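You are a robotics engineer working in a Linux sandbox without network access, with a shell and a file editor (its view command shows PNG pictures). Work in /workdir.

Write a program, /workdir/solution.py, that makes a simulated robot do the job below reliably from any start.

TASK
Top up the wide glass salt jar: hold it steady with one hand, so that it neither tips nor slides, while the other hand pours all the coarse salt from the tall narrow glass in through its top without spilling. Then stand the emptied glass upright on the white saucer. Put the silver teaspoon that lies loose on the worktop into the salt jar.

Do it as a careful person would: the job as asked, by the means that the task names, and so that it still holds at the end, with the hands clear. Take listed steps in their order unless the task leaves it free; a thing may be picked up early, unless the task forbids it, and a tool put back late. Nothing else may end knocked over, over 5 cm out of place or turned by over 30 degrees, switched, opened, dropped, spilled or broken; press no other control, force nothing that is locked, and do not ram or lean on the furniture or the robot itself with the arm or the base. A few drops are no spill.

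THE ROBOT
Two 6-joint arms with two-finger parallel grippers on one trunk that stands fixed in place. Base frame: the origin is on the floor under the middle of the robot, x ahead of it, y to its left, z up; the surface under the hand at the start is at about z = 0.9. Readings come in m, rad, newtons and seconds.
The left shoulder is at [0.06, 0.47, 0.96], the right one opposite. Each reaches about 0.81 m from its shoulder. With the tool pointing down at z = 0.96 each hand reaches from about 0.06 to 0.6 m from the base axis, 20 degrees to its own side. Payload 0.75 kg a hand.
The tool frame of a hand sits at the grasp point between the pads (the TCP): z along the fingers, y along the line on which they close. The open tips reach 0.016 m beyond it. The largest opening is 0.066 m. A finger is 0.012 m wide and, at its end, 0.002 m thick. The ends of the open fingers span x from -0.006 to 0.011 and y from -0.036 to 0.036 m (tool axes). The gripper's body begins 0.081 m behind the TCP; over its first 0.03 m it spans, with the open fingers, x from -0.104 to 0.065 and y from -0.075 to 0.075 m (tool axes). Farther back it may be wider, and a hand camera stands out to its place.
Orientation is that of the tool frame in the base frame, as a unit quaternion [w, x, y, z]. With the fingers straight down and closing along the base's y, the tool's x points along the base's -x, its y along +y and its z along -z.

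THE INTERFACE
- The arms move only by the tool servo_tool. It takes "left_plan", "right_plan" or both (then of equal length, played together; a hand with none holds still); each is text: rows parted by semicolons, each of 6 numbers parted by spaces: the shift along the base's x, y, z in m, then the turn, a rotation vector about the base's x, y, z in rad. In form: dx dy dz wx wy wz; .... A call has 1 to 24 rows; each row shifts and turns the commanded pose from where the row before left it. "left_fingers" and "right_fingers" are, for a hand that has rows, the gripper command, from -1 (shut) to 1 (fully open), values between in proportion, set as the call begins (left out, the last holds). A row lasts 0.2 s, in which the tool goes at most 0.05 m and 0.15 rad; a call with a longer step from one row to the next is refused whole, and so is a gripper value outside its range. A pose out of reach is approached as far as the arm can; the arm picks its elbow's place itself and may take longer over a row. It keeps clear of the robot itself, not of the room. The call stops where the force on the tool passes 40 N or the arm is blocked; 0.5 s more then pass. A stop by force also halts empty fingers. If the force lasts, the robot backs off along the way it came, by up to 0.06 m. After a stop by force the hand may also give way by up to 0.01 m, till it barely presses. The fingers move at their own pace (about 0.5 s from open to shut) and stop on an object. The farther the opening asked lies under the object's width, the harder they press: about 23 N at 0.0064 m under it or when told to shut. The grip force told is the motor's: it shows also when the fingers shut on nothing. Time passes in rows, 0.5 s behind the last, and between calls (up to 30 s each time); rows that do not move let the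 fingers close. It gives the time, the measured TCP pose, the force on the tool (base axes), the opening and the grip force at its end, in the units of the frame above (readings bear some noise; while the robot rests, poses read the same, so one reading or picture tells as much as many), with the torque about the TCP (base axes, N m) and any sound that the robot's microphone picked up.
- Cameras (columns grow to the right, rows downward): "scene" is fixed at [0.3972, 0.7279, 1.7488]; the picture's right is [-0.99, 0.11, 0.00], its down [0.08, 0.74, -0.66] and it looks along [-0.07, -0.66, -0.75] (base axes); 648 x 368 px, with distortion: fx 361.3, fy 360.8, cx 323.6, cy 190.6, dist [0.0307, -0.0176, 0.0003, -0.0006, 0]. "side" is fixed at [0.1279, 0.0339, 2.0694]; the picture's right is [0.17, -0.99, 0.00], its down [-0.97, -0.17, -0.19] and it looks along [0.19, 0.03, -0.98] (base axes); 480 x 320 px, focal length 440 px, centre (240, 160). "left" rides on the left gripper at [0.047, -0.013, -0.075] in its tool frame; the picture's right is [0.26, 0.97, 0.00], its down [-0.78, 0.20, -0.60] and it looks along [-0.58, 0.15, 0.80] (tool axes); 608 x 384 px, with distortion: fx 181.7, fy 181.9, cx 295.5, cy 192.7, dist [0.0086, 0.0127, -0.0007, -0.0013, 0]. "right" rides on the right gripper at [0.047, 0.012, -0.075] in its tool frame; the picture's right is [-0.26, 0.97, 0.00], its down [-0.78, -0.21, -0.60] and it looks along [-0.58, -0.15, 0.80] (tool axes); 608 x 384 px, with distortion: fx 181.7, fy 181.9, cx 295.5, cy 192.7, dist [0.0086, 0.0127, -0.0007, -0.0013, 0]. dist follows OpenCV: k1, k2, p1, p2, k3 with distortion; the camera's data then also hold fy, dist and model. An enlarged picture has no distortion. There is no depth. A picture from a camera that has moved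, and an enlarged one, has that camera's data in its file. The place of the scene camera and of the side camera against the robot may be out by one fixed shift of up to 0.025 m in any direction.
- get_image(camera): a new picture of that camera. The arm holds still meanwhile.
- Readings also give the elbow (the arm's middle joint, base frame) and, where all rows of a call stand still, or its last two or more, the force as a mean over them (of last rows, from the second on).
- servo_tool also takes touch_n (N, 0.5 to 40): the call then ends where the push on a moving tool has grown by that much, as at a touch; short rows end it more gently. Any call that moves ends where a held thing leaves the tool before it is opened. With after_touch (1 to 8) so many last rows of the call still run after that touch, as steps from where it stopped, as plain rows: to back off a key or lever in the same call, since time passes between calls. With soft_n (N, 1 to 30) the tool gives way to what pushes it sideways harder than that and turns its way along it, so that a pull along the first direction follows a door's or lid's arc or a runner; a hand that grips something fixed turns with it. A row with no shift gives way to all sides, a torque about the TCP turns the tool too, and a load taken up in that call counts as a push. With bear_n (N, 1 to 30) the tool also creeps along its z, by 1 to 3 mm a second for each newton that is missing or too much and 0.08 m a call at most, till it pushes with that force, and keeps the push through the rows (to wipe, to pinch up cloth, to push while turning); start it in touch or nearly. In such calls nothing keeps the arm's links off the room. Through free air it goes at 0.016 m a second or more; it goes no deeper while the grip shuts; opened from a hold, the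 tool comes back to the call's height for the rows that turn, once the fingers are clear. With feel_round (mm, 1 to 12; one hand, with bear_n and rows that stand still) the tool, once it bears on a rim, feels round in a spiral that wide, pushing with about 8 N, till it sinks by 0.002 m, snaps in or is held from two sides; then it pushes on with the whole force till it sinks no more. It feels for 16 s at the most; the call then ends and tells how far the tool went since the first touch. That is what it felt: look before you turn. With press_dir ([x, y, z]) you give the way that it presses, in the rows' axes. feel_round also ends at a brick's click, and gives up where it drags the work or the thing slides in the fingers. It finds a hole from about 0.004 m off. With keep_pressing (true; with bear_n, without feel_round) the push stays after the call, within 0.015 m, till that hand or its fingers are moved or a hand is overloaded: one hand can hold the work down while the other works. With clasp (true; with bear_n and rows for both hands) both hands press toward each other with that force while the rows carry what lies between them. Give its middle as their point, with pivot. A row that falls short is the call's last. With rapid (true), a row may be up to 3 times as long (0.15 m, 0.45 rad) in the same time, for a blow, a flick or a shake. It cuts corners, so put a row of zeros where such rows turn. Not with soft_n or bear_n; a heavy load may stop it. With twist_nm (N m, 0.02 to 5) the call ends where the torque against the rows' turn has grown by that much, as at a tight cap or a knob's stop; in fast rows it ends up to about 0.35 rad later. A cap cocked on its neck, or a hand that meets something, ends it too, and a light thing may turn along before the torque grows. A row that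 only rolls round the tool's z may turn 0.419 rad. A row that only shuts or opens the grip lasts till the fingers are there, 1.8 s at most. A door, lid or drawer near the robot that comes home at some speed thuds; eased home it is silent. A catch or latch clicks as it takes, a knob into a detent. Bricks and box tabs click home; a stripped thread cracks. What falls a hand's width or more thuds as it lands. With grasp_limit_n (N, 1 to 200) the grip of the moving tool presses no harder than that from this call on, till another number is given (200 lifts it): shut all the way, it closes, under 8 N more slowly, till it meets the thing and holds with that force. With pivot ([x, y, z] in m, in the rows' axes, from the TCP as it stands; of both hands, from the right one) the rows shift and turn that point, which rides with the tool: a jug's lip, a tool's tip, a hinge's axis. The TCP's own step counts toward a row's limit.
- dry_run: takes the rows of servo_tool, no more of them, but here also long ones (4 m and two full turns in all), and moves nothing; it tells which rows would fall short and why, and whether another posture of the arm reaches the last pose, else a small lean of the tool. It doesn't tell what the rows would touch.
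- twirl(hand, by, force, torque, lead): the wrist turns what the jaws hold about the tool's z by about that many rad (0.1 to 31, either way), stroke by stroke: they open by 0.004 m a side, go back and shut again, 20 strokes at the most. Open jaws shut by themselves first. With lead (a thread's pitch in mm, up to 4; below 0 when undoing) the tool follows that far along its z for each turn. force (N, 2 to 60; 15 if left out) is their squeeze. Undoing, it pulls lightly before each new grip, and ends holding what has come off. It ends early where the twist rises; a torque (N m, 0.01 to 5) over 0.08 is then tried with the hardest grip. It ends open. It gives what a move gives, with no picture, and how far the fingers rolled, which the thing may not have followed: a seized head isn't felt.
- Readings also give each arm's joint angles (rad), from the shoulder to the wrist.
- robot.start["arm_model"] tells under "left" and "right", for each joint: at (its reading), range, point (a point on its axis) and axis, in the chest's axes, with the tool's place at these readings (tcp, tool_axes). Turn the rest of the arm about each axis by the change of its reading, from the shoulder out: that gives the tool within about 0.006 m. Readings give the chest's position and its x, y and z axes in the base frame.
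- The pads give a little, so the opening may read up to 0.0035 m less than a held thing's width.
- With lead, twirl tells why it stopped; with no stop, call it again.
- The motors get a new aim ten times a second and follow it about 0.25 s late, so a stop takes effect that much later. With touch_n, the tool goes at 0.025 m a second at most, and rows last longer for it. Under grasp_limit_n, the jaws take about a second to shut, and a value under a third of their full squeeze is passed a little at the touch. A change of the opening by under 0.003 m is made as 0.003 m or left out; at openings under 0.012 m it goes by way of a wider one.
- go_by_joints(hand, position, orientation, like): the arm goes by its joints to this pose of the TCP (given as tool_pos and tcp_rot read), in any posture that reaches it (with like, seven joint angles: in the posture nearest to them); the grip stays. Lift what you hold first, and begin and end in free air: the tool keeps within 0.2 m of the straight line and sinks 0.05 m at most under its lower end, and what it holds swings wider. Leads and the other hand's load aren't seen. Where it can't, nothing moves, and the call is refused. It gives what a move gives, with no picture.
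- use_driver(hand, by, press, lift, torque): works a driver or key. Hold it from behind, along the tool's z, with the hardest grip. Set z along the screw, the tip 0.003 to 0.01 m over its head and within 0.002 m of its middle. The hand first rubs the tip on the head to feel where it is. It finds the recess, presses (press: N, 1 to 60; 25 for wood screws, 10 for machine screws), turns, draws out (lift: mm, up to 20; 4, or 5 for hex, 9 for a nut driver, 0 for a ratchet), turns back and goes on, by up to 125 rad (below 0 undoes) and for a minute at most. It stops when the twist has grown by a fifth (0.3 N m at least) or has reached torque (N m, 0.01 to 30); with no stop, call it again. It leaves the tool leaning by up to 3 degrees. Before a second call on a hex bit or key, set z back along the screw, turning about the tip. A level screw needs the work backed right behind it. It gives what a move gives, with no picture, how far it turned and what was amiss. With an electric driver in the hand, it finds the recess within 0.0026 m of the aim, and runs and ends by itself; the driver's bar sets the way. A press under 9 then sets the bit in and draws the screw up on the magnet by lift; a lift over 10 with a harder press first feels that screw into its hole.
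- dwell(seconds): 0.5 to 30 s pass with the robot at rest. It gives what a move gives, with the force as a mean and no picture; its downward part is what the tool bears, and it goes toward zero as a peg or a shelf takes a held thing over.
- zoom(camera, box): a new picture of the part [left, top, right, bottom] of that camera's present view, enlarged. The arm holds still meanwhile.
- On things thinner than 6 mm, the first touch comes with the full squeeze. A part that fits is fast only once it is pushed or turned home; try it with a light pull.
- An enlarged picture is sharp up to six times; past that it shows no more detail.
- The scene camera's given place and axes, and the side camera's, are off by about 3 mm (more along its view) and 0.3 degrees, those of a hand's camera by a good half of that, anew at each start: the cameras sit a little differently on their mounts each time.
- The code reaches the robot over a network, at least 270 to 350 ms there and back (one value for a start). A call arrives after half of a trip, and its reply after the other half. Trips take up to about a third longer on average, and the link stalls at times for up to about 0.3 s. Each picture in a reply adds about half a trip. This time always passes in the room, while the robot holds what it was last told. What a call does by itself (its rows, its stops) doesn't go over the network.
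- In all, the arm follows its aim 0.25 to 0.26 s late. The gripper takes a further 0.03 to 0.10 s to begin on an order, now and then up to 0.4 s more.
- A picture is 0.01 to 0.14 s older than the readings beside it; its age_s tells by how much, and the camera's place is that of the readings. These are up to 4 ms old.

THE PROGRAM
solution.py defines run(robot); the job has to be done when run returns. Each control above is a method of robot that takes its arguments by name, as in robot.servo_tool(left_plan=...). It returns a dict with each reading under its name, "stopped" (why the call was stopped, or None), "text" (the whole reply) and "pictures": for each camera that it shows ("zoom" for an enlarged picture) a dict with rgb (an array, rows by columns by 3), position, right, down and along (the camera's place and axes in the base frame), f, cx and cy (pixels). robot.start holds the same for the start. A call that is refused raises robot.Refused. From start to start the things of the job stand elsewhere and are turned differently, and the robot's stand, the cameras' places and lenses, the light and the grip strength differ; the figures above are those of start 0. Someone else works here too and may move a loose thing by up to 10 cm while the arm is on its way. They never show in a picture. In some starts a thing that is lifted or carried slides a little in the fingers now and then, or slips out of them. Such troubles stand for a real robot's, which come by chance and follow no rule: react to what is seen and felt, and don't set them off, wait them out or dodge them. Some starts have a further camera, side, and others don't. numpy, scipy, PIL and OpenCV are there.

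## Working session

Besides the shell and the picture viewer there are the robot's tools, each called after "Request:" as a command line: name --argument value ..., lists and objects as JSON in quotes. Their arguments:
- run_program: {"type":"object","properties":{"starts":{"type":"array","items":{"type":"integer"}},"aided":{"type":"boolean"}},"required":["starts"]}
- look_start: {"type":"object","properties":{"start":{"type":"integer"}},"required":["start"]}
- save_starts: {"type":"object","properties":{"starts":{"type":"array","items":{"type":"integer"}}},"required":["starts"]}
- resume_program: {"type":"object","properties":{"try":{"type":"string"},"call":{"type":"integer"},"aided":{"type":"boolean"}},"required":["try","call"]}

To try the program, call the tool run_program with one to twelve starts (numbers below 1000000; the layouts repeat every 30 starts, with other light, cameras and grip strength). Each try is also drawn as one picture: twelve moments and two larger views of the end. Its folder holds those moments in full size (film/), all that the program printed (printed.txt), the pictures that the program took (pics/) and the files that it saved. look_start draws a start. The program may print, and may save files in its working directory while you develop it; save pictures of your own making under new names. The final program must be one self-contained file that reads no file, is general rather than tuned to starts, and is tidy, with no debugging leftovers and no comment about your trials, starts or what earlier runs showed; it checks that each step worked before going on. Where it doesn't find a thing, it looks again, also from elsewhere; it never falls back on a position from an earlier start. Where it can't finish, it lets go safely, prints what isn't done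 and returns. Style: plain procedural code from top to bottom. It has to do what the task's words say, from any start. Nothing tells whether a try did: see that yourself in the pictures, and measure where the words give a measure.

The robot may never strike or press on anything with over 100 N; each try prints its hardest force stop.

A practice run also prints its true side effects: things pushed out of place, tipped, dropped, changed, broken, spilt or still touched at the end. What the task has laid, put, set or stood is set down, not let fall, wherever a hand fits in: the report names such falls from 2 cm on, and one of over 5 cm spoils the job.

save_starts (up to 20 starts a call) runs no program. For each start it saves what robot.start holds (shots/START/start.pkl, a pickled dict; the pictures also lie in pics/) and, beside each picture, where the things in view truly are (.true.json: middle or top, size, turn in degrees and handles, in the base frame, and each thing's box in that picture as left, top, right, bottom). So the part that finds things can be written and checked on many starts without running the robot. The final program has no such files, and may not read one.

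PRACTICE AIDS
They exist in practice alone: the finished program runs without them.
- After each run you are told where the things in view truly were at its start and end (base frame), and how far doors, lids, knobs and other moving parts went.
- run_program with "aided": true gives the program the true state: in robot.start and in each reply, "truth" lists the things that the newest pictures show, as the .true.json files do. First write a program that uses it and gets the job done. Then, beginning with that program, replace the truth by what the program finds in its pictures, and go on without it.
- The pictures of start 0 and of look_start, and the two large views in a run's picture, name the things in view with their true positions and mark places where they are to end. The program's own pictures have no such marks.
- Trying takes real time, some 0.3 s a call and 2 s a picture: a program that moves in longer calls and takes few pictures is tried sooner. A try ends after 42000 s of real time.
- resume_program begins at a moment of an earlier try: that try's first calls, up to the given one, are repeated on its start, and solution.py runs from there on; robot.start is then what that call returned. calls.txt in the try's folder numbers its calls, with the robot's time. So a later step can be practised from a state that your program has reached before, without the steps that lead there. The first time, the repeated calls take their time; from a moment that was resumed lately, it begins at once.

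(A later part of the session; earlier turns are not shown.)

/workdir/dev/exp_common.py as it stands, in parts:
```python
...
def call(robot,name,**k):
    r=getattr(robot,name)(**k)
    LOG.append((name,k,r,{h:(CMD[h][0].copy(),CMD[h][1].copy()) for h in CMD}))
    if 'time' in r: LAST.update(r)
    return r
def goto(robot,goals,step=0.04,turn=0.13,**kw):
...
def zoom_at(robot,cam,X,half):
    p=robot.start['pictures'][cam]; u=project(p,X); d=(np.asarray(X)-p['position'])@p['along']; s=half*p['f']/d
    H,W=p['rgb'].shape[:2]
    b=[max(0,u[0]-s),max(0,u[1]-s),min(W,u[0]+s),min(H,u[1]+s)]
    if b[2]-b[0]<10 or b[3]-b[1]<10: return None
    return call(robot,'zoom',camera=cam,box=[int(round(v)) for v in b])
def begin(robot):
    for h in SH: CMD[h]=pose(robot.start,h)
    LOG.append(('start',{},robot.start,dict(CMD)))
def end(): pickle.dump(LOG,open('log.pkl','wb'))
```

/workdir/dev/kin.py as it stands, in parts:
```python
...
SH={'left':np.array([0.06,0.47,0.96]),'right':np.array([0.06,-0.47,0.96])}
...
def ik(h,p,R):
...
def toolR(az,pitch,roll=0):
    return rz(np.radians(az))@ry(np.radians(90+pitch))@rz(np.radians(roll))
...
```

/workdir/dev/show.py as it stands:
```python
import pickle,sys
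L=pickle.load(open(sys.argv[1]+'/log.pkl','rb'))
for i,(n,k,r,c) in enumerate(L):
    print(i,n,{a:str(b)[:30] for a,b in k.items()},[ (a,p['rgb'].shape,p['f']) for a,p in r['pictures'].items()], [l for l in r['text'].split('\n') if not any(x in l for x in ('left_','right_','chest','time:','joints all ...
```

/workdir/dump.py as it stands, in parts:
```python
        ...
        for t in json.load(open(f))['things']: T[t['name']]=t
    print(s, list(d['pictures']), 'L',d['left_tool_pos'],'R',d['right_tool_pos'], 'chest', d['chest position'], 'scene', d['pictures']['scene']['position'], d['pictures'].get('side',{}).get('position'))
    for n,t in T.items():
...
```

```bash
cd /workdir; cat > dev/t3.py <<'E'
from kin import *
import sys
for run in sys.argv[1:]:
  L=pickle.load(open(run+'/log.pkl','rb'))
  for h in SH:
    qp=None
    for i,(n,k,r,c) in enumerate(L[:59]):
        if n!='servo_tool': continue
        qc=ik(h,*c[h]); q=np.array(r[h+'_joint angles'])
        if qp is not None: print(h[0],i,'d',np.round((qc-qp)[[0,1,3,4,5,6]],2),'e',np.round(1000*(qc-q)[[0,1,3,4,5,6]]).astype(int),'F',r[h+'_contact_force'])
        qp=qc
E
python3 dev/t3.py runs/004_start0 runs/004_start13
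```

```text
l 16 d [0. 0. 0. 0. 0. 0.] e [-1  0 -1  0 -1  1] F [-0.1, 0.8, -0.7]
l 17 d [0. 0. 0. 0. 0. 0.] e [-1  0 -1  0 -1  1] F [-0.4, 0.4, -1.1]
l 18 d [ 0. -0. -0. -0.  0.  0.] e [ 2 -3 -3 -2 -1  5] F [-0.8, -0.9, -4.9]
l 21 d [ 0.39  0.21 -0.06 -0.   -0.15  0.39] e [ -4  12 -16   2  -3  -1] F [-11.4, 5.1, -8.2]
l 24 d [ 0.06  0.44 -0.57 -0.    0.13  0.06] e [  1  15 -35   3  17   4] F [-16.3, 8.5, -13.2]
l 27 d [-0.06 -0.44  0.57  0.   -0.13 -0.06] e [-13 -22  -1   3   1 -11] F [12.9, -6.6, 9.0]
l 30 d [ 0.    0.    0.    0.    0.   -1.05] e [ -1 -16  -6  -3   2  -7] F [2.5, -2.9, -1.7]
l 37 d [0.   0.   0.   0.   0.   2.09] e [ -8 -15  -4  10  -5   2] F [0.4, -0.4, -3.5]
l 40 d [ 0.07 -0.15  0.19  0.11 -0.37 -1.76] e [ -2 -18   0   1  -5  -7] F [10.8, -7.4, 8.5]
l 43 d [ 0.14  0.26 -0.22 -0.01 -0.22  0.12] e [  3  13 -19   0  -9   5] F [-10.7, 8.2, -6.0]
l 46 d [-0.2   0.05  0.01  0.5   0.09 -0.88] e [  1   8 -22  -1   9   1] F [-13.8, 3.4, -8.9]
l 49 d [-0.18 -0.04  0.33  0.29 -0.27 -0.31] e [  0 -28   1   3 -10  -2] F [16.5, -3.5, 2.1]
l 56 d [-0.05 -0.01  0.11  0.27 -0.02 -0.95] e [  3 -21   6   5 -10  -3] F [9.8, -4.1, 1.6]
r 16 d [0. 0. 0. 0. 0. 0.] e [-1 -1  0  0 -2  0] F [-0.7, -0.5, -1.1]
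r 17 d [0. 0. 0. 0. 0. 0.] e [-1 -1  0  0 -2  0] F [-0.3, -1.2, -0.6]
r 18 d [ 0. -0. -0.  0.  0. -0.] e [ 3 -3 -3 -2 -2  0] F [-0.6, 0.2, -3.7]
r 21 d [ 0.39  0.21 -0.06 -0.   -0.15  0.39] e [  3  10 -16   2  -3   1] F [-11.4, -5.3, -9.5]
r 24 d [ 0.06  0.44 -0.57 -0.    0.13  0.06] e [ -3  13 -29   3  12  -1] F [-16.9, -8.9, -13.6]
r 27 d [-0.06 -0.44  0.57  0.   -0.13 -0.06] e [ -8 -23   8   5  -5  -8] F [13.1, 6.4, 9.7]
r 30 d [ 0.    0.    0.    0.    0.   -1.05] e [ -1 -20  -1  -2  -1  -7] F [10.0, 3.8, 5.6]
r 37 d [0.   0.   0.   0.   0.   2.09] e [ -8 -18  -1  12  -5   2] F [2.1, 0.4, -3.7]
r 40 d [ 0.07 -0.15  0.19  0.11 -0.37 -1.76] e [ -3 -19   1   1  -3  -3] F [7.9, 5.5, 1.6]
r 43 d [ 0.14  0.26 -0.22 -0.01 -0.22  0.12] e [  3   6 -16  -4  -4   5] F [-10.6, -9.0, -8.1]
r 46 d [-0.2   0.05  0.01  0.5   0.09 -0.88] e [ -1   6 -17   1   5  -2] F [-14.5, -5.1, -8.4]
r 49 d [-0.18 -0.04  0.33  0.29 -0.27 -0.31] e [ -5 -35  11   5 -11  -4] F [16.2, 3.9, 2.6]
r 56 d [-0.05 -0.01  0.11  0.27 -0.02 -0.95] e [  1 -24   4   3  -8  -3] F [12.1, 3.5, 0.4]
l 16 d [0. 0. 0. 0. 0. 0.] e [ 2 -2  0 -2 -3  2] F [-0.2, -0.8, 0.9]
l 17 d [0. 0. 0. 0. 0. 0.] e [ 2 -2  0 -2 -3  2] F [0.6, -0.1, -0.2]
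l 18 d [-0. -0. -0.  0.  0. -0.] e [ 2 -5 -1  0 -2  0] F [-4.9, -0.5, -10.2]
l 21 d [ 0.39  0.21 -0.06 -0.   -0.15  0.39] e [  3  10 -16   0  -1   3] F [-9.2, 4.9, -6.3]
l 24 d [ 0.06  0.44 -0.57 -0.    0.13  0.06] e [ -1   8 -21   2  10   1] F [-14.8, 7.6, -11.5]
l 27 d [-0.06 -0.44  0.57  0.   -0.13 -0.06] e [ -8 -25  10   2  -5  -9] F [10.7, -5.7, 7.5]
l 30 d [ 0.    0.    0.    0.    0.   -1.05] e [  1 -18   1  -5  -3  -6] F [5.7, -2.2, 0.3]
l 37 d [0.   0.   0.   0.   0.   2.09] e [ -6 -16   1   7  -6   2] F [-0.7, 0.7, -4.6]
l 40 d [ 0.07 -0.15  0.19  0.11 -0.37 -1.76] e [  0 -21   7  -1  -8  -5] F [9.9, -6.6, 7.6]
l 43 d [ 0.14  0.26 -0.22 -0.01 -0.22  0.12] e [  3   9 -23  -2  -6   4] F [-9.3, 7.5, -6.3]
l 46 d [-0.2   0.05  0.01  0.5   0.09 -0.88] e [ -1   4 -14   4   5  -6] F [-12.3, 3.4, -7.8]
l 49 d [-0.18 -0.04  0.33  0.29 -0.27 -0.31] e [  2 -26   3   5 -13   0] F [13.5, -2.4, 2.1]
l 56 d [-0.05 -0.01  0.11  0.27 -0.02 -0.95] e [  1 -19   6  12  -8  -8] F [8.7, -4.1, 1.1]
r 16 d [0. 0. 0. 0. 0. 0.] e [-2 -1  1  4  0  1] F [-1.0, -1.3, -1.2]
r 17 d [0. 0. 0. 0. 0. 0.] e [-2 -1  1  4  0  1] F [-1.1, -0.2, -1.4]
r 18 d [ 0. -0. -0. -0. -0. -0.] e [-2 -3 -1  2 -1 -3] F [3.0, -0.2, 1.8]
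r 21 d [ 0.39  0.21 -0.06 -0.   -0.15  0.39] e [  1  12 -15   7  -3   1] F [-10.7, -4.4, -8.7]
r 24 d [ 0.06  0.44 -0.57 -0.    0.13  0.06] e [  1  12 -29   7  14   4] F [-18.2, -9.6, -14.6]
r 27 d [-0.06 -0.44  0.57  0.   -0.13 -0.06] e [ -9 -23   5   7  -1  -8] F [13.3, 6.5, 9.5]
r 30 d [ 0.    0.    0.    0.    0.   -1.05] e [  1 -20  -1  -3  -1  -4] F [5.1, 2.1, -1.9]
r 37 d [0.   0.   0.   0.   0.   2.09] e [ -8 -16  -1  12  -8   5] F [0.3, 0.5, -3.6]
r 40 d [ 0.07 -0.15  0.19  0.11 -0.37 -1.76] e [ -2 -19   3   1  -5  -3] F [10.8, 6.8, 9.4]
r 43 d [ 0.14  0.26 -0.22 -0.01 -0.22  0.12] e [  3  11 -24  -2   1   5] F [-11.3, -9.0, -7.4]
r 46 d [-0.2   0.05  0.01  0.5   0.09 -0.88] e [  2   6 -21  -4   7   3] F [-13.2, -4.4, -6.8]
r 49 d [-0.18 -0.04  0.33  0.29 -0.27 -0.31] e [  2 -30   3   1 -10   5] F [15.9, 3.6, 2.8]
r 56 d [-0.05 -0.01  0.11  0.27 -0.02 -0.95] e [  4 -23   7   3 -11   2] F [10.0, 4.0, 2.4]
```

```bash
cd /workdir; cat > dev/exp3.py <<'E'
def run(robot):
    begin(robot)
    for cam in ('side','scene'):
        for y in (-0.3,0,0.3): zoom_at(robot,cam,[0.46,y,0.9],0.2)
    for p,az,pi,ro in [([0.42,0.3,1.14],-20,85,0),([0.40,0.17,1.14],-70,55,0),([0.40,0.2,1.14],-30,70,-50)]:
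        goto(robot,{'left':(p,toolR(az,pi,ro)),'right':([p[0],-p[1],p[2]],toolR(-az,pi,-ro))})
        for h in SH: call(robot,'get_image',camera=h)
    goto(robot,{'left':([0.3,0.47,1.16],toolR(0,90,0)),'right':([0.36,-0.1,1.16],toolR(90,40,0))})
    for fing in (0.5,0,-0.5,-1,1):
        goto(robot,{'right':CMD['right']},right_fingers=fing); call(robot,'dwell',seconds=0.5)
        call(robot,'get_image',camera='right')
    for pi,ro,f in ((0,0,1),(0,0,-1),(0,90,1),(-30,90,1),(40,90,1),(90,90,1)):
        goto(robot,{'right':([0.30,0.08,1.16] if pi<=0 else [0.35,-0.05,1.12],toolR(90,pi,ro))},right_fingers=f); call(robot,'dwell',seconds=0.5)
        for cam in ('side','scene'):
            zoom_at(robot,cam,CMD['right'][0]-CMD['right'][1][:,2]*0.1,0.135)
        zoom_at(robot,'side',CMD['right'][0]-CMD['right'][1][:,2]*0.03,0.075)
    end()
E
cat dev/kin.py dev/exp_common.py dev/exp3.py > solution.py
python3 - <<'E'
import sys; sys.path.insert(0,'dev')
from kin import *
for p,az,pi,ro in [([0.42,0.3,1.14],-20,85,0),([0.40,0.17,1.14],-70,55,0),([0.40,0.2,1.14],-30,70,-50)]: print(ik('left',np.array(p),toolR(az,pi,ro)).round(2))
for pi,ro,f in ((0,0,1),(0,0,-1),(0,90,1),(-30,90,1),(40,90,1),(90,90,1)): print(ik('right',np.array([0.30,0.08,1.16] if pi<=0 else [0.35,-0.05,1.12]),toolR(90,pi,ro)).round(2))
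E
```

```text
[ 0.45  0.12  0.    1.16 -0.01  1.78  0.09]
[ 0.57  0.    0.    1.42  0.38  1.23 -0.69]
[ 0.7   0.05  0.    1.28 -0.06  1.47  1.04]
[ 0.97  0.26  0.    1.57  1.92  0.65 -2.  ]
[ 0.97  0.26  0.    1.57  1.92  0.65 -2.  ]
[ 0.97  0.26  0.    1.57  1.92  0.65 -0.43]
[ 1.    0.45  0.    1.62  2.61  1.16 -1.03]
[0.74 0.12 0.   1.46 0.72 1.02 0.53]Traceback (most recent call last):
  File "<stdin>", line 4, in <module>
AttributeError: 'NoneType' object has no attribute 'round'
```

```bash
cd /workdir; sed -i 's/else \[0.35,-0.05,1.12\]/else [0.33,-0.13,1.12]/' dev/exp3.py; cat dev/kin.py dev/exp_common.py dev/exp3.py > solution.py; python3 - <<'E'
import sys; sys.path.insert(0,'dev')
from kin import *
for pi,ro,f in ((40,90,1),(90,90,1)): print(ik('right',np.array([0.33,-0.13,1.12]),toolR(90,pi,ro)).round(2))
E
```

```text
[ 0.61 -0.1   0.    1.73  0.79  1.08  0.38]
[0.9  0.31 0.   0.95 0.   1.88 0.9 ]
```

Request:
run_program --starts '[6]' --aided true

```text
start 6: the program ran to its end; ended at 64 s after 61 calls; force stops 0; side effects: none; picture: runs/005_start6/film.png
truly, at the start (base frame, m): salt jar middle [0.507, -0.005, 0.959], turned 42.0 degrees; beer glass middle [0.462, -0.197, 0.963], turned 94.0 degrees; saucer middle [0.304, -0.178, 0.907], turned -142.0 degrees; long teaspoon middle [0.293, 0.157, 0.904], turned -17.0 degrees; washer programme dial middle [0.192, 0.641, 0.793], turned to 0.0 degrees (shut 0.0, open 270.0); slotted turner middle [0.635, -0.475, 0.951], turned -49.0 degrees; saucepan middle [0.451, -0.802, 0.967], turned 75.0 degrees
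truly, at the end (base frame, m): salt jar middle [0.507, -0.005, 0.959], turned 42.0 degrees; beer glass middle [0.462, -0.197, 0.963], turned 94.0 degrees; saucer middle [0.304, -0.178, 0.907], turned -142.0 degrees; long teaspoon middle [0.293, 0.157, 0.904], turned -17.0 degrees; washer programme dial middle [0.192, 0.641, 0.793], turned to 0.0 degrees (shut 0.0, open 270.0); tongs arm middle [0.726, 0.039, 0.996], turned to 0.2 degrees (shut 0.0, open 18.0)
truly, parts that move: washer programme dial turns from 0 (shut) to 270 (open) degrees: 0 at the start, 0 to 0 on the way, 0 at the end; tongs arm turns from 0 (shut) to 18 (open) degrees: 0.2 at the start, 0.2 to 0.2 on the way, 0.2 at the end; dishwasher eco button slides from 0 (shut) to 2 (open) mm: -0 at the start, -0 to -0 on the way, -0 at the end; dishwasher power button slides from 0 (shut) to 2 (open) mm: -0 at the start, -0 to -0 on the way, -0 at the end; dishwasher auto button slides from 0 (shut) to 2 (open) mm: -0 at the start, -0 to -0 on the way, -0 at the end; dishwasher intensive button slides from 0 (shut) to 2 (open) mm: -0 at the start, -0 to -0 on the way, -0 at the end; dishwasher quick button slides from 0 (shut) to 2 (open) mm: -0 at the start, -0 to -0 on the way, -0 at the end; dishwasher delay button slides from 0 (shut) to 2 (open) mm: -0 at the start, -0 to -0 on the way, -0 at the end
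left t 4.7 err [-3.2  1.9 -3.7] [0.2 0.4 0.4] q [0.447, 0.105, 0.0, 1.183, -0.01, 1.775, 0.101] F [-13.3, 7.3, -10.2]
right t 4.7 err [-2.4 -0.3 -0.1] [ 0.1  0.5 -0.6] q [0.447, 0.113, 0.0, 1.161, -0.005, 1.789, 0.105] F [-13.3, -7.4, -9.7]
left t 8.2 err [  5.    0.1 -12.2] [0.7 1.3 0.6] q [0.562, 0.026, 0.0, 1.428, 0.38, 1.23, -0.689] F [14.5, -6.9, 7.6]
right t 8.2 err [ 3.3  1.4 -9.4] [-0.7  1.5 -0.5] q [0.567, 0.024, 0.0, 1.421, 0.377, 1.237, -0.681] F [12.2, 7.2, 8.1]
left t 12.4 err [-0.2  0.9 -2.8] [ 0.7 -0.1 -0.1] q [0.702, 0.051, 0.0, 1.29, -0.07, 1.461, 1.04] F [-10.7, 10.1, -12.2]
right t 12.4 err [-1.2 -1.7 -2.3] [-0.6 -0.   0.3] q [0.702, 0.047, 0.0, 1.292, -0.068, 1.464, 1.04] F [-11.2, -11.1, -11.7]
left t 17.4 err [ 5.4 -1.6 -5. ] [0.  0.3 0. ] q [0.007, -0.325, 0.0, 1.587, 0.0, 1.885, 0.005] F [12.4, -1.5, 7.8]
right t 17.4 err [-1.6  1.  -4.1] [ 0.   0.5 -0.4] q [0.63, 0.038, 0.0, 1.445, 0.74, 1.169, -1.056] F [-12.3, -7.5, -9.2]
right t 18.6 err [-2.1  1.2 -3.7] [ 0.3  0.7 -0.2] q [0.628, 0.038, 0.0, 1.443, 0.745, 1.171, -1.058] F [-8.5, -4.5, -4.5]
right t 21.6 err [-1.9  1.1 -3.5] [ 0.2  0.8 -0.2] q [0.628, 0.04, 0.0, 1.442, 0.745, 1.173, -1.058] F [-10.5, -7.1, -8.2]
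right t 24.6 err [-1.5  1.1 -3.1] [ 0.3  0.7 -0.2] q [0.628, 0.04, 0.0, 1.44, 0.745, 1.175, -1.058] F [-7.2, -5.4, -4.7]
right t 27.6 err [-1.3  1.1 -3. ] [ 0.3  0.7 -0.2] q [0.628, 0.042, 0.0, 1.438, 0.745, 1.175, -1.058] F [-7.5, -4.6, -3.8]
right t 31.6 err [-1.1  1.1 -3. ] [ 0.3  0.7 -0.1] q [0.628, 0.042, 0.0, 1.438, 0.745, 1.175, -1.058] F [0.6, 0.0, 1.1]
right t 35.4 err [ 0.2 -2.1 -5.9] [-0.6  0.1  0. ] q [0.967, 0.257, 0.0, 1.58, 1.915, 0.649, -2.0] F [-7.3, -13.3, -1.2]
right t 39.6 err [ 0.8 -0.6 -5. ] [-0.3  0.3 -0.2] q [0.969, 0.26, 0.0, 1.574, 1.929, 0.648, -2.009] F [-5.4, -10.5, -0.3]
right t 46.2 err [ 0.8  1.4 -7.2] [-0.8  0.1 -0.7] q [0.976, 0.262, 0.0, 1.574, 1.927, 0.628, -0.44] F [1.7, 1.5, 1.2]
right t 50.7 err [-0.3  1.  -7.6] [-1.8  1.3 -1. ] q [1.011, 0.442, 0.0, 1.646, 2.625, 1.133, -1.04] F [-6.1, -12.6, 2.9]
right t 56.3 err [ -0.4   1.9 -16.1] [-1.2  1.6 -0.5] q [0.613, -0.084, 0.0, 1.751, 0.792, 1.066, 0.382] F [-0.2, 1.8, -8.0]
right t 61.2 err [-0.9 -0.4 -3.3] [-0.1 -0.2  0.1] q [0.902, 0.304, 0.0, 0.969, -0.003, 1.869, 0.899] F [-12.1, -15.0, -12.0]
```

```bash
cd /workdir; mkdir -p parts; cat > parts/10_head.py <<'E'
"""Top up the salt jar, stand the emptied glass on the saucer, put the teaspoon into the jar.

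Lengths are in metres and angles in radians, in the robot's base frame.  A pose is a pair
(position, axes).  The dict `world` holds all that the program has found out so far.
"""
import cv2
import numpy as np
from scipy.optimize import least_squares
from scipy.spatial.transform import Rotation

TOP = 0.9                                   # height of the worktop
HANDS = ("left", "right")
UP = np.array([0.0, 0.0, 1.0])
DEG = np.pi / 180

E
cat > parts/20_kin.py <<'E'

# ---------------------------------------------------------------- arm geometry

def about(axis, angle):
    """Rotation matrices about the coordinate axis 0, 1 or 2."""
    angle = np.asarray(angle, float)
    i, j = (axis + 1) % 3, (axis + 2) % 3
    turn = np.zeros(angle.shape + (3, 3))
    turn[..., axis, axis] = 1
    turn[..., i, i] = turn[..., j, j] = np.cos(angle)
    turn[..., j, i] = np.sin(angle)
    turn[..., i, j] = -np.sin(angle)
    return turn


def from_rotvec(vector):
    return Rotation.from_rotvec(vector).as_matrix()


def to_rotvec(turn):
    return Rotation.from_matrix(turn).as_rotvec()


def heading_vector(angle):
    return np.stack([np.cos(angle), np.sin(angle), np.zeros_like(angle)], -1)


def tool_axes(heading, pitch, roll=0.0):
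    """Axes of a tool that points along `heading`, `pitch` below the level."""
    return about(2, heading) @ about(1, np.pi / 2 + pitch) @ about(2, roll)


def read_arm(start, hand):
    """Link lengths, joint senses and ranges of one arm, from the robot's own model."""
    model = start["arm_model"][hand]
    used = [i for i, (low, high) in enumerate(model["range"]) if high > low]
    point = np.array(model["point"])[used] + start["chest position"]
    tcp = np.array(model["tcp"]) + start["chest position"]
    upper, fore = point[2] - point[1], point[4] - point[2]
    sense = np.ones(6)
    sense[[0, 3, 5]] = np.sign(model["axis"][0][2])
    return {"used": used, "sense": sense, "shoulder": point[1],
            "upper": np.linalg.norm(upper), "fore": np.linalg.norm(fore),
            "hand": np.linalg.norm(tcp - point[4]),
            "bend": np.arctan2(upper[0], upper[2]) - model["at"][1],
            "range": np.sort(np.array(model["range"])[used] * sense[:, None], axis=1)}


def forward(arm, joints):
    """Elbow, wrist, TCP and tool axes at these joint angles."""
    waist, shoulder, elbow, fore_roll, wrist_bend, roll = np.moveaxis(joints, -1, 0)
    base = about(2, waist)
    elbow_at = arm["shoulder"] + arm["upper"] * (base @ about(1, shoulder + arm["bend"]))[..., 2]
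    forearm = base @ about(1, shoulder + elbow)
    wrist_at = elbow_at + arm["fore"] * forearm[..., 2]
    axes = forearm @ about(2, fore_roll) @ about(1, wrist_bend) @ about(2, roll)
    return elbow_at, wrist_at, wrist_at + arm["hand"] * axes[..., 2], axes


def inverse(arm, position, axes):
    """Joint angles (elbow up) for these poses; NaN where one is out of reach."""
    wrist = position - arm["hand"] * axes[..., 2] - arm["shoulder"]
    upper, fore = arm["upper"], arm["fore"]
    span = np.linalg.norm(wrist, axis=-1)
    span = np.where((span < upper + fore) & (span > 0.05), span, np.nan)
    waist = np.arctan2(wrist[..., 1], wrist[..., 0])
    lean = np.arccos(wrist[..., 2] / span)
    shoulder = lean - np.arccos((upper**2 + span**2 - fore**2) / (2 * upper * span)) - arm["bend"]
    forearm = lean + np.arccos((fore**2 + span**2 - upper**2) / (2 * fore * span))
    rest = np.swapaxes(about(2, waist) @ about(1, forearm), -1, -2) @ axes
    return np.stack([waist, shoulder, forearm - shoulder,
                     np.arctan2(rest[..., 1, 2], rest[..., 0, 2]),
                     np.arccos(np.clip(rest[..., 2, 2], -1, 1)),
                     np.arctan2(rest[..., 2, 1], -rest[..., 2, 0])], -1)

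E
cat > parts/30_cam.py <<'E'

# ---------------------------------------------------------------- cameras

# The calibration is one vector: for each arm its joints' offsets, for each camera the error
# of its mount (shift, turn), and the shift that the fixed cameras have in common.
OFFSETS = {"left": slice(0, 6), "right": slice(6, 12)}
MOUNTS = {"left": slice(12, 18), "right": slice(18, 24), "scene": slice(24, 30), "side": slice(30, 36)}
COMMON_SHIFT = slice(36, 39)
CALIBRATION_SPREAD = np.r_[np.tile([0.01, 0.01, 0.01, 0.035, 0.035, 0.045], 2),
                           np.tile([0.002] * 3 + [0.003] * 3, 2),
                           np.tile([0.004] * 3 + [0.006] * 3, 2), [0.012] * 3]


def make_shot(world, camera, picture):
    """A picture with its camera's data and the robot's posture at that time."""
    left, _, right = np.linalg.svd(np.array([picture[k] for k in ("right", "down", "along")]).T)
    rgb = np.asarray(picture["rgb"])
    return {"camera": camera, "rgb": rgb, "light": np.log(rgb.mean(-1, dtype=np.float32) + 12),
            "place": np.array(picture["position"], float), "axes": left @ right,
            "focal": np.array([picture["f"], picture.get("fy", picture["f"])]),
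            "centre": np.array([picture["cx"], picture["cy"]]) - 0.5,
            "dist": picture.get("dist"),
            "joints": dict(world["joints"]), "opening": dict(world["opening"])}


def camera_pose(world, shot, calibration=None):
    """Where the camera of a shot truly was."""
    calibration = world["calibration"] if calibration is None else calibration
    camera = shot["camera"]
    shift, turn = np.split(calibration[MOUNTS[camera]], 2)
    if camera not in HANDS:
        return shot["place"] + shift + calibration[COMMON_SHIFT], from_rotvec(turn) @ shot["axes"]
    joints = shot["joints"][camera]
    _, _, tcp, axes = forward(world["arm"][camera], np.array([joints, joints + calibration[OFFSETS[camera]]]))
    return (tcp[1] + axes[1] @ (axes[0].T @ (shot["place"] - tcp[0]) + shift),
            axes[1] @ from_rotvec(turn) @ axes[0].T @ shot["axes"])


def to_pixels(shot, pose, points):
    """Pixels of points; far outside the picture for those behind or beside the camera."""
    local = (points - pose[0]) @ pose[1]
    ahead = np.hypot(local[..., 0], local[..., 1]) < 2.3 * local[..., 2]
    depth = np.where(ahead, local[..., 2], 1.0)
    x, y = local[..., 0] / depth, local[..., 1] / depth
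    if shot["dist"] is not None:
        k1, k2, p1, p2, k3 = shot["dist"]
        r2 = x * x + y * y
        scale = 1 + r2 * (k1 + r2 * (k2 + r2 * k3))
        x, y = (x * scale + 2 * p1 * x * y + p2 * (r2 + 2 * x * x),
                y * scale + 2 * p2 * x * y + p1 * (r2 + 2 * y * y))
    pixels = np.stack([x, y], -1) * shot["focal"] + shot["centre"]
    return np.where(ahead[..., None], pixels, -1e4).astype(np.float32)


def sample(image, pixels):
    """The image's values at these pixels; 0 outside it."""
    flat = pixels.reshape(-1, 2)
    rows = np.pad(flat, ((0, -len(flat) % 1024), (0, 0))).reshape(-1, 1024, 2)
    values = cv2.remap(image, rows, None, cv2.INTER_LINEAR)
    return values.reshape((-1,) + image.shape[2:])[:len(flat)].reshape(pixels.shape[:-1] + image.shape[2:])


def on_level(pose, rays, height=TOP):
    """Where rays, given in the camera's axes, meet a level plane."""
    along = rays @ pose[1].T
    return pose[0] + along * ((height - pose[0][2]) / along[..., 2:])

E
cat > parts/40_cal.py <<'E'

# ---------------------------------------------------------------- calibration by the worktop's speckle

CELL = 0.00125                              # one cell of a plan view of the worktop
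PLAN = np.stack(np.meshgrid(np.arange(0.14, 0.82, CELL), np.arange(-0.62, 0.68, CELL), [TOP],
                            indexing="ij"), -1)[:, :, 0].astype(np.float32)
PATCH = 18                                  # half the side of a matched patch, in cells


def blur_within(image, mask, sigma):
    weight = mask.astype(np.float32)
    return cv2.GaussianBlur(image * weight, (0, 0), sigma) / (cv2.GaussianBlur(weight, (0, 0), sigma) + 1e-4)


def plan_view(world, shot):
    """The bare worktop's speckle in a shot, seen from above, and how coarsely each cell is seen."""
    pose = camera_pose(world, shot)
    pixels = to_pixels(shot, pose, PLAN)
    rays = PLAN - pose[0].astype(np.float32)
    coarse = (rays @ pose[1][:, 2]) * np.linalg.norm(rays, axis=-1) / (shot["focal"][0] * (pose[0][2] - TOP))
    seen = (sample(open_view(world, shot), pixels) > 0.99) & (coarse < 0.006)
    if not seen.any():
        return np.zeros(seen.shape, np.float32), np.full(seen.shape, np.inf)
    light = sample(shot["light"], pixels)
    middle = seen & (np.abs(PLAN[..., 0] - 0.47) < 0.2) & (np.abs(PLAN[..., 1]) < 0.45)
    level = np.percentile(light[middle if middle.any() else seen], 40)
    smooth = blur_within(light, seen, 1.0)
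    speckle = smooth - blur_within(light, seen, 6.0)
    foreign = seen & ((smooth > level + 0.85) | (smooth < level - 0.7) | (np.abs(speckle) > 0.55))
    bare = seen & (cv2.dilate(foreign.astype(np.uint8), np.ones((7, 7), np.uint8)) == 0)
    speckle = np.clip(smooth - blur_within(light, bare, 6.0), -0.2, 0.3) * bare
    return speckle, np.where(bare, coarse, np.inf)


def worktop_map(world, camera):
    """The plan views of a fixed camera's survey shots, joined."""
    speckle, finest = np.zeros(PLAN.shape[:2], np.float32), np.full(PLAN.shape[:2], np.inf)
    for shot in world["survey"][camera]:
        view, coarse = plan_view(world, shot)
        better = coarse < finest
        speckle[better], finest[better] = view[better], coarse[better]
    pose = camera_pose(world, shot)
    return {"shot": shot, "pose": pose, "speckle": speckle, "bare": np.isfinite(finest)}


def match_patches(view, bare, chart, reach):
    """Worktop points of a plan view, and where the same speckle lies in a map."""
    cover = cv2.blur((bare & chart["bare"]).astype(np.float32), (2 * PATCH + 1,) * 2)
    wide = PATCH + reach
    usable = np.zeros(bare.shape, bool)
    usable[wide:-wide, wide:-wide] = cover[wide:-wide, wide:-wide] > 0.85
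    step = max(10, int(np.sqrt(usable.sum() / 120)))
    here, there = [], []
    for i, j in np.argwhere(usable[::step, ::step]) * step:
        fit = cv2.matchTemplate(chart["speckle"][i - wide:i + wide + 1, j - wide:j + wide + 1],
                                view[i - PATCH:i + PATCH + 1, j - PATCH:j + PATCH + 1], cv2.TM_CCOEFF_NORMED)
        _, best, _, (b, a) = cv2.minMaxLoc(fit)
        if best < 0.5 or min(a, b) == 0 or max(a, b) == 2 * reach:
            continue
        sides = np.array([fit[[a - 1, a + 1], b], fit[a, [b - 1, b + 1]]])
        bend = 2 * best - sides.sum(1)
        if bend.min() > 0.02:
            peak = np.array([a, b]) - reach + (sides[:, 1] - sides[:, 0]) / (2 * bend)
            here.append(PLAN[i, j])
            there.append(PLAN[i, j] + np.r_[CELL * peak, 0])
    here, there = np.array(here).reshape(-1, 3), np.array(there).reshape(-1, 3)
    apart = np.linalg.norm(here[:, None] - here, axis=-1)
    differ = np.linalg.norm((there - here)[:, None] - (there - here), axis=-1)
    agreed = ((apart < 0.1) & (differ < 0.002 + 0.1 * apart)).sum(1) > np.maximum(3, 0.5 * (apart < 0.1).sum(1))
    return here[agreed], there[agreed]


def link_to_maps(world, shot, reach):
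    """Tie a shot to the fixed cameras by the speckle that both show; return the number of ties."""
    view, coarse = plan_view(world, shot)
    pose = camera_pose(world, shot)
    shot["ties"] = []
    for camera, chart in world["maps"].items():
        if camera != shot["camera"]:
            here, there = match_patches(view, np.isfinite(coarse), chart, reach)
            if len(here) >= 6:
                shot["ties"].append(((here - pose[0]) @ pose[1], chart["shot"],
                                     (there - chart["pose"][0]) @ chart["pose"][1]))
    return sum(len(tie[0]) for tie in shot["ties"])


def tie_gaps(world, shot, calibration=None):
    """How far apart the two rays of each of a shot's ties meet the worktop."""
    pose = camera_pose(world, shot, calibration)
    return np.concatenate([np.zeros((0, 2))] + [
        (on_level(pose, rays) - on_level(camera_pose(world, other, calibration), other_rays))[:, :2]
        for rays, other, other_rays in shot["ties"]])


def fit_calibration(world):
    """The calibration under which all ties close best."""
    def misfit(scaled):
        gaps = [tie_gaps(world, shot, scaled * CALIBRATION_SPREAD) for shot in world["tied"]]
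        return np.concatenate([weight * gap.ravel() for weight, gap in zip(weights, gaps)] + [scaled])

    tolerance = 0.02
    while tolerance > 0.0005:
        gaps = [np.linalg.norm(tie_gaps(world, shot), axis=1) for shot in world["tied"]]
        weights = [np.repeat(np.sqrt(20 / (len(gap) + 20) / (1 + (gap / tolerance) ** 2)), 2) / 0.001 for gap in gaps]
        fit = least_squares(misfit, world["calibration"] / CALIBRATION_SPREAD, max_nfev=2)
        world["calibration"] = fit.x * CALIBRATION_SPREAD
        tolerance /= 3


def calibrate(world, shots, reaches):
    """Add shots to the calibration, matching them anew with ever smaller search ranges."""
    world["tied"] += shots
    for reach in reaches:
        for shot in shots:
            link_to_maps(world, shot, reach)
        fit_calibration(world)

E
cat > dev/off.py <<'E'
import pickle, sys, glob, time
src=''.join(open(f).read() for f in sorted(glob.glob('/workdir/parts/*.py')))
exec(compile(src,'parts','exec'))
def load(run):
    L=pickle.load(open(run+'/log.pkl','rb'))
    st=L[0][2]
    world={'arm':{h:read_arm(st,h) for h in HANDS},'joints':{},'opening':{},'calibration':np.zeros(39),'tied':[]}
    shots={}
    for i,e in enumerate(L):
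        n,k,r=e[:3]
        if 'time' in r:
            for h in HANDS:
                world['joints'][h]=np.array(r[h+'_joint angles'])[world['arm'][h]['used']]*world['arm'][h]['sense']; world['opening'][h]=r[h+'_opening']
        for c,p in r.get('pictures',{}).items():
            s=make_shot(world,k.get('camera',c),p); s['zoomed']=c=='zoom'; s['truth']={t['name']:t for t in r.get('truth',[])}
            shots[i if i else c]=s
    return L,world,shots
E
cat > dev/t4.py <<'E'
from off import *
import off
def open_view(world,shot):
    m=np.zeros(shot['light'].shape,np.float32); m[2:-2,2:-2]=1
    if shot['camera'] in HANDS: m[132:]=0
    return m
off.open_view=open_view
L,world,shots=load(sys.argv[1])
fixed=[int(a) for a in sys.argv[2].split(',')]
world['survey']={c:[shots[i] for i in fixed if shots[i]['camera']==c] for c in sys.argv[3].split(',')}
t=time.time()
world['maps']={c:worktop_map(world,c) for c in world['survey']}
print(time.time()-t)
cv2.imwrite('v/map.png',np.vstack([np.clip(128+m['speckle']*400,0,255)*m['bare'] for m in world['maps'].values()]).astype(np.uint8))
hs=[s for i,s in shots.items() if s['camera'] in HANDS and not s['zoomed']]
use=hs[:int(sys.argv[4])]
calibrate(world,use+(world['survey']['scene'] if 'side' in world['survey'] else []),(44,10,4))
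print(time.time()-t)
np.set_printoptions(precision=2,suppress=True,linewidth=200)
c=world['calibration']
for h in HANDS: print(h,c[OFFSETS[h]]/DEG)
for m in MOUNTS: print(m,c[MOUNTS[m]][:3]*1e3,c[MOUNTS[m]][3:]/DEG)
print(c[COMMON_SHIFT]*1e3)
for s in hs+world['survey']['scene']:
    if not any(s is u for u in use): link_to_maps(world,s,10)
    g=tie_gaps(world,s); print(s['camera'],[len(t[0]) for t in s['ties']],'median',np.median(g,0)*1e3 if len(g) else None,'mad',np.median(np.linalg.norm(g,axis=1))*1e3 if len(g) else None)
pickle.dump(c,open(sys.argv[1]+'/cal.pkl','wb'))
E
python3 dev/t4.py runs/005_start6 1,2,3,4,5,6 side,scene 9;python3 dev/t4.py runs/005_start6 1,2,3,4,5,6 scene 9; python3 dev/t4.py runs/005_start6 1,2,3,4,5,6 side,scene 9 >/dev/null
```

```text
0.42841172218322754
5.797454595565796
left [ 0.38  0.13  0.3  -0.47  2.24  3.  ]
right [-0.04 -0.18  0.01  1.07 -0.01  0.69]
left [ 0.34 -1.41 -2.88] [0.02 0.05 0.02]
right [ 0.27  0.32 -0.22] [ 0.   -0.01  0.  ]
scene [-0.95  0.54  1.58] [-0.22 -0.08 -0.  ]
side [-0.  0. -0.] [ 0. -0.  0.]
[-8.51  4.83 14.21]
right [] median None mad None
left [22] median [-0.1  -0.08] mad 0.5850658867774227
left [34] median [0.07 0.13] mad 0.3400374076370206
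right [] median None mad None
left [23] median [ 0.   -0.09] mad 0.32655004861831194
right [] median None mad None
left [31] median [ 0.01 -0.05] mad 0.1918542280332335
right [] median None mad None
right [26] median [0.05 0.05] mad 0.45634724923356895
right [55] median [0.46 0.06] mad 0.6698075099221866
right [61] median [ 0.73 -0.04] mad 0.9230658497054123
right [61] median [ 0.76 -0.09] mad 1.0438649984124262
right [61] median [ 0.67 -0.12] mad 0.9764912526347455
scene [51] median [ 2.56 10.  ] mad 10.352726306005305
scene [12] median [2.35 9.02] mad 9.326061835185307
scene [] median None mad None
0.18863511085510254
3.678264617919922
left [ 0.38  0.18  0.27 -0.35  2.32  2.99]
right [-0.02 -0.17  0.04  1.19 -0.08  0.76]
left [ 0.39 -1.18 -3.3 ] [0.02 0.05 0.02]
right [ 0.35  0.39 -0.18] [ 0.   -0.01  0.  ]
scene [-0.98  0.72  1.55] [-0.26 -0.09  0.02]
side [0. 0. 0.] [-0. -0.  0.]
[-8.81  6.49 13.96]
right [] median None mad None
left [8] median [-0.11 -0.08] mad 0.17358063011138875
left [31] median [0.12 0.19] mad 0.29905342181339073
right [] median None mad None
left [36] median [-0.04 -0.08] mad 0.43418403763111146
right [] median None mad None
left [35] median [-0.02 -0.05] mad 0.23948056800857345
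right [] median None mad None
right [24] median [-0.03  0.07] mad 0.38796205917178256
right [58] median [0.18 0.11] mad 0.5462395332643658
right [63] median [ 0.4  -0.06] mad 0.7131557017761628
right [64] median [ 0.49 -0.14] mad 0.800496659321436
right [62] median [ 0.42 -0.16] mad 0.7577871238769978
scene [] median None mad None
scene [] median None mad None
scene [] median None mad None
```

View /workdir/v/map.png

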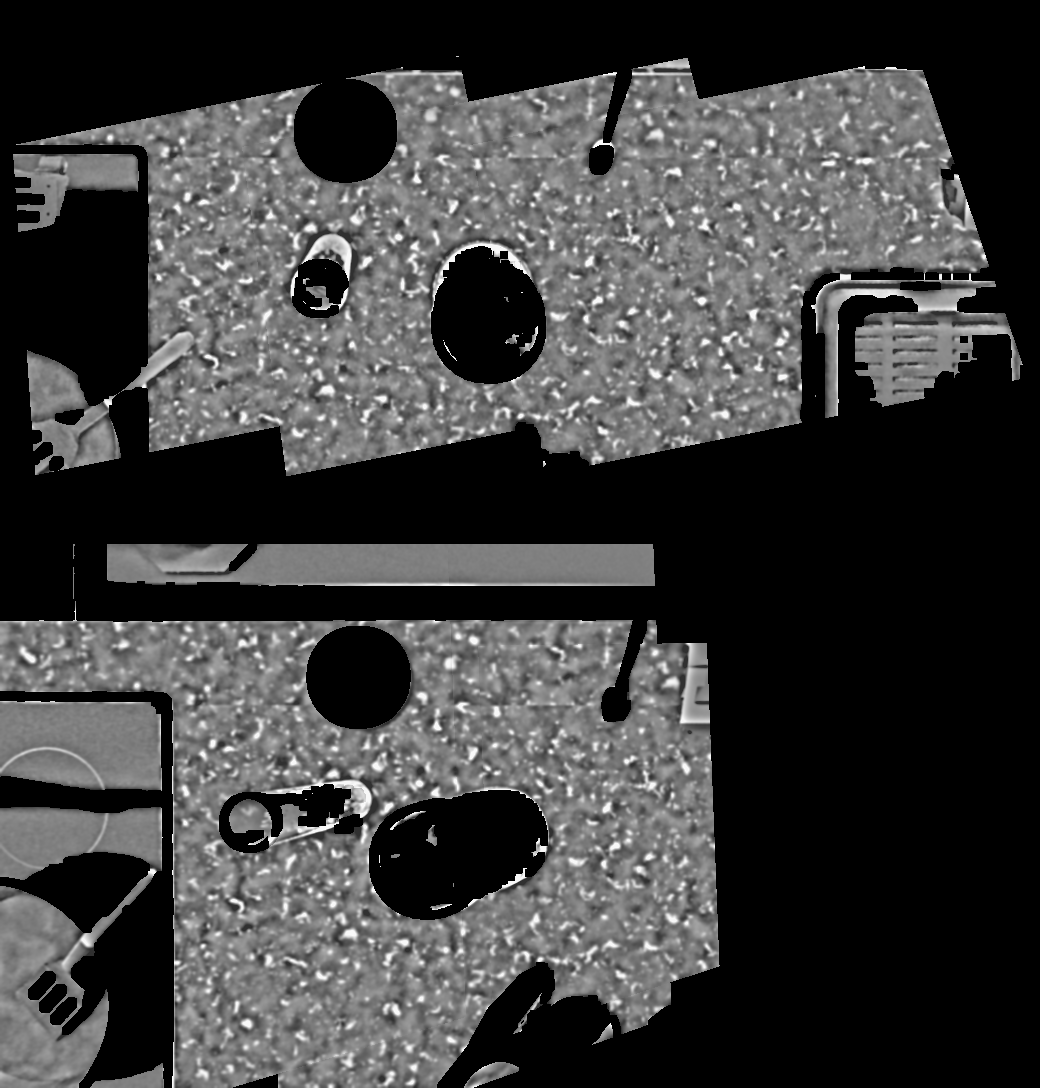

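```bash
cd /workdir; python3 - <<'E'
s=open('parts/40_cal.py').read()
s=s.replace('''    for reach in reaches:
        for shot in shots:''','''    for reach in reaches:
        world["maps"] = {camera: worktop_map(world, camera) for camera in world["survey"]}
        for shot in shots:''')
open('parts/40_cal.py','w').write(s)
E
python3 dev/t4.py runs/005_start6 1,2,3,4,5,6 scene 13; python3 dev/t4.py runs/005_start6 1,2,3,4,5,6 side,scene 13; python3 dev/show.py runs/005_start6 | grep -v servo | tail -32
```

```text
0.22247052192687988
5.924262285232544
left [ 0.7   0.65 -0.28 -0.14  2.57  3.07]
right [ 0.21 -0.48  0.44  1.   -0.71  0.63]
left [ 0.75 -1.58 -4.84] [-0.07  0.02  0.02]
right [ 0.25 -0.5   0.98] [-0.06 -0.04  0.01]
scene [-1.51  1.21  2.04] [-0.28 -0.32  0.49]
side [-0. -0.  0.] [0. 0. 0.]
[-13.59  10.85  18.32]
right [124] median [0.1  0.09] mad 0.23165170757133197
left [83] median [-0.26  0.  ] mad 0.4396519742071012
left [122] median [0.19 0.12] mad 0.24471498292512323
right [113] median [-0.   -0.08] mad 0.147300765767744
left [125] median [-0.02 -0.05] mad 0.18984578329944135
right [115] median [ 0.08 -0.14] mad 0.27351179434412487
left [118] median [ 0.07 -0.07] mad 0.16351981251010428
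right [91] median [-0.08 -0.04] mad 0.15266153149878786
right [61] median [-0.26  0.14] mad 0.37764715445708164
right [60] median [-0.2   0.15] mad 0.3665980759392412
right [61] median [-0.    0.03] mad 0.2680803825261161
right [61] median [ 0.12 -0.04] mad 0.27853731282659494
right [59] median [ 0.03 -0.06] mad 0.2618100034328588
scene [] median None mad None
scene [] median None mad None
scene [] median None mad None
0.43045949935913086
9.512778997421265
left [ 0.64  0.58 -0.2  -0.14  2.55  3.05]
right [ 0.21 -0.69  0.62  1.02 -0.73  0.69]
left [ 0.68 -1.59 -5.05] [-0.08  0.03  0.02]
right [ 0.5  -0.62  1.3 ] [-0.04 -0.03  0.01]
scene [-5.03  2.41  4.71] [-0.29 -0.3   0.42]
side [ 3.94 -1.3  -2.94] [ 0.16 -0.21  0.45]
[-9.8  10.03 15.94]
right [130, 121] median [0.14 0.13] mad 0.2348230250655212
left [121, 83] median [-0.36  0.19] mad 0.5558387400218148
left [124, 124] median [ 0.22 -0.01] mad 0.24439651254382794
right [124, 114] median [ 0.04 -0.06] mad 0.16282766712387398
left [127, 126] median [-0.03 -0.04] mad 0.1765657094509933
right [115, 117] median [ 0.14 -0.14] mad 0.3205816765043469
left [109, 117] median [ 0.08 -0.06] mad 0.12108429878893796
right [99, 90] median [-0.11 -0.06] mad 0.21239496079785106
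right [75, 60] median [-0.22  0.09] mad 0.3881841070319224
right [75, 60] median [-0.22  0.15] mad 0.39242866296026496
right [76, 62] median [0.03 0.  ] mad 0.29360962818267095
right [84, 61] median [ 0.1  -0.07] mad 0.27435707514117474
right [71, 58] median [ 0.03 -0.08] mad 0.24834539030486805
scene [114] median [0.02 0.06] mad 0.11228163323106964
scene [127] median [-0.03 -0.  ] mad 0.11592799649444693
scene [116] median [ 0.01 -0.03] mad 0.06860607965908064
21 dwell {'seconds': '0.5'} [] 
22 get_image {'camera': 'right'} [('right', (384, 608, 3), 181.7)] 
24 dwell {'seconds': '0.5'} [] 
25 get_image {'camera': 'right'} [('right', (384, 608, 3), 181.7)] 
27 dwell {'seconds': '0.5'} [] 
28 get_image {'camera': 'right'} [('right', (384, 608, 3), 181.7)] 
30 dwell {'seconds': '0.5'} [] 
31 get_image {'camera': 'right'} [('right', (384, 608, 3), 181.7)] 
33 dwell {'seconds': '0.5'} [] 
34 zoom {'camera': 'side', 'box': '[173, 111, 290, 228]'} [('zoom', (320, 480, 3), 1046.2)] 
35 zoom {'camera': 'scene', 'box': '[255, 93, 403, 241]'} [('zoom', (372, 648, 3), 1246.8)] 
36 zoom {'camera': 'side', 'box': '[170, 131, 235, 196]'} [('zoom', (320, 480, 3), 1883.1)] 
38 dwell {'seconds': '0.5'} [] 
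39 zoom {'camera': 'side', 'box': '[173, 111, 290, 228]'} [('zoom', (320, 480, 3), 1046.2)] 
40 zoom {'camera': 'scene', 'box': '[255, 93, 403, 241]'} [('zoom', (372, 648, 3), 1246.8)] 
41 zoom {'camera': 'side', 'box': '[170, 131, 235, 196]'} [('zoom', (320, 480, 3), 1883.1)] 
43 dwell {'seconds': '0.5'} [] 
44 zoom {'camera': 'side', 'box': '[173, 111, 290, 228]'} [('zoom', (320, 480, 3), 1046.2)] 
45 zoom {'camera': 'scene', 'box': '[255, 93, 403, 241]'} [('zoom', (372, 648, 3), 1246.8)] 
46 zoom {'camera': 'side', 'box': '[170, 131, 235, 196]'} [('zoom', (320, 480, 3), 1883.1)] 
48 dwell {'seconds': '0.5'} [] 
49 zoom {'camera': 'side', 'box': '[172, 118, 282, 228]'} [('zoom', (320, 480, 3), 1112.7)] 
50 zoom {'camera': 'scene', 'box': '[257, 119, 400, 263]'} [('zoom', (372, 648, 3), 1281.6)] 
51 zoom {'camera': 'side', 'box': '[169, 133, 233, 197]'} [('zoom', (320, 480, 3), 1912.5)] 
53 dwell {'seconds': '0.5'} [] 
54 zoom {'camera': 'side', 'box': '[256, 110, 376, 230]'} [('zoom', (320, 480, 3), 1020.0)] 
55 zoom {'camera': 'scene', 'box': '[251, 29, 383, 161]'} [('zoom', (372, 648, 3), 1401.9)] 
56 zoom {'camera': 'side', 'box': '[258, 138, 321, 202]'} [('zoom', (320, 480, 3), 1912.5)] 
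58 dwell {'seconds': '0.5'} [] 
59 zoom {'camera': 'side', 'box': '[222, 97, 346, 222]'} [('zoom', (320, 480, 3), 979.2)] 
60 zoom {'camera': 'scene', 'box': '[244, 32, 386, 175]'} [('zoom', (372, 648, 3), 1294.1)] 
61 zoom {'camera': 'side', 'box': '[249, 135, 313, 199]'} [('zoom', (320, 480, 3), 1912.5)] 
```

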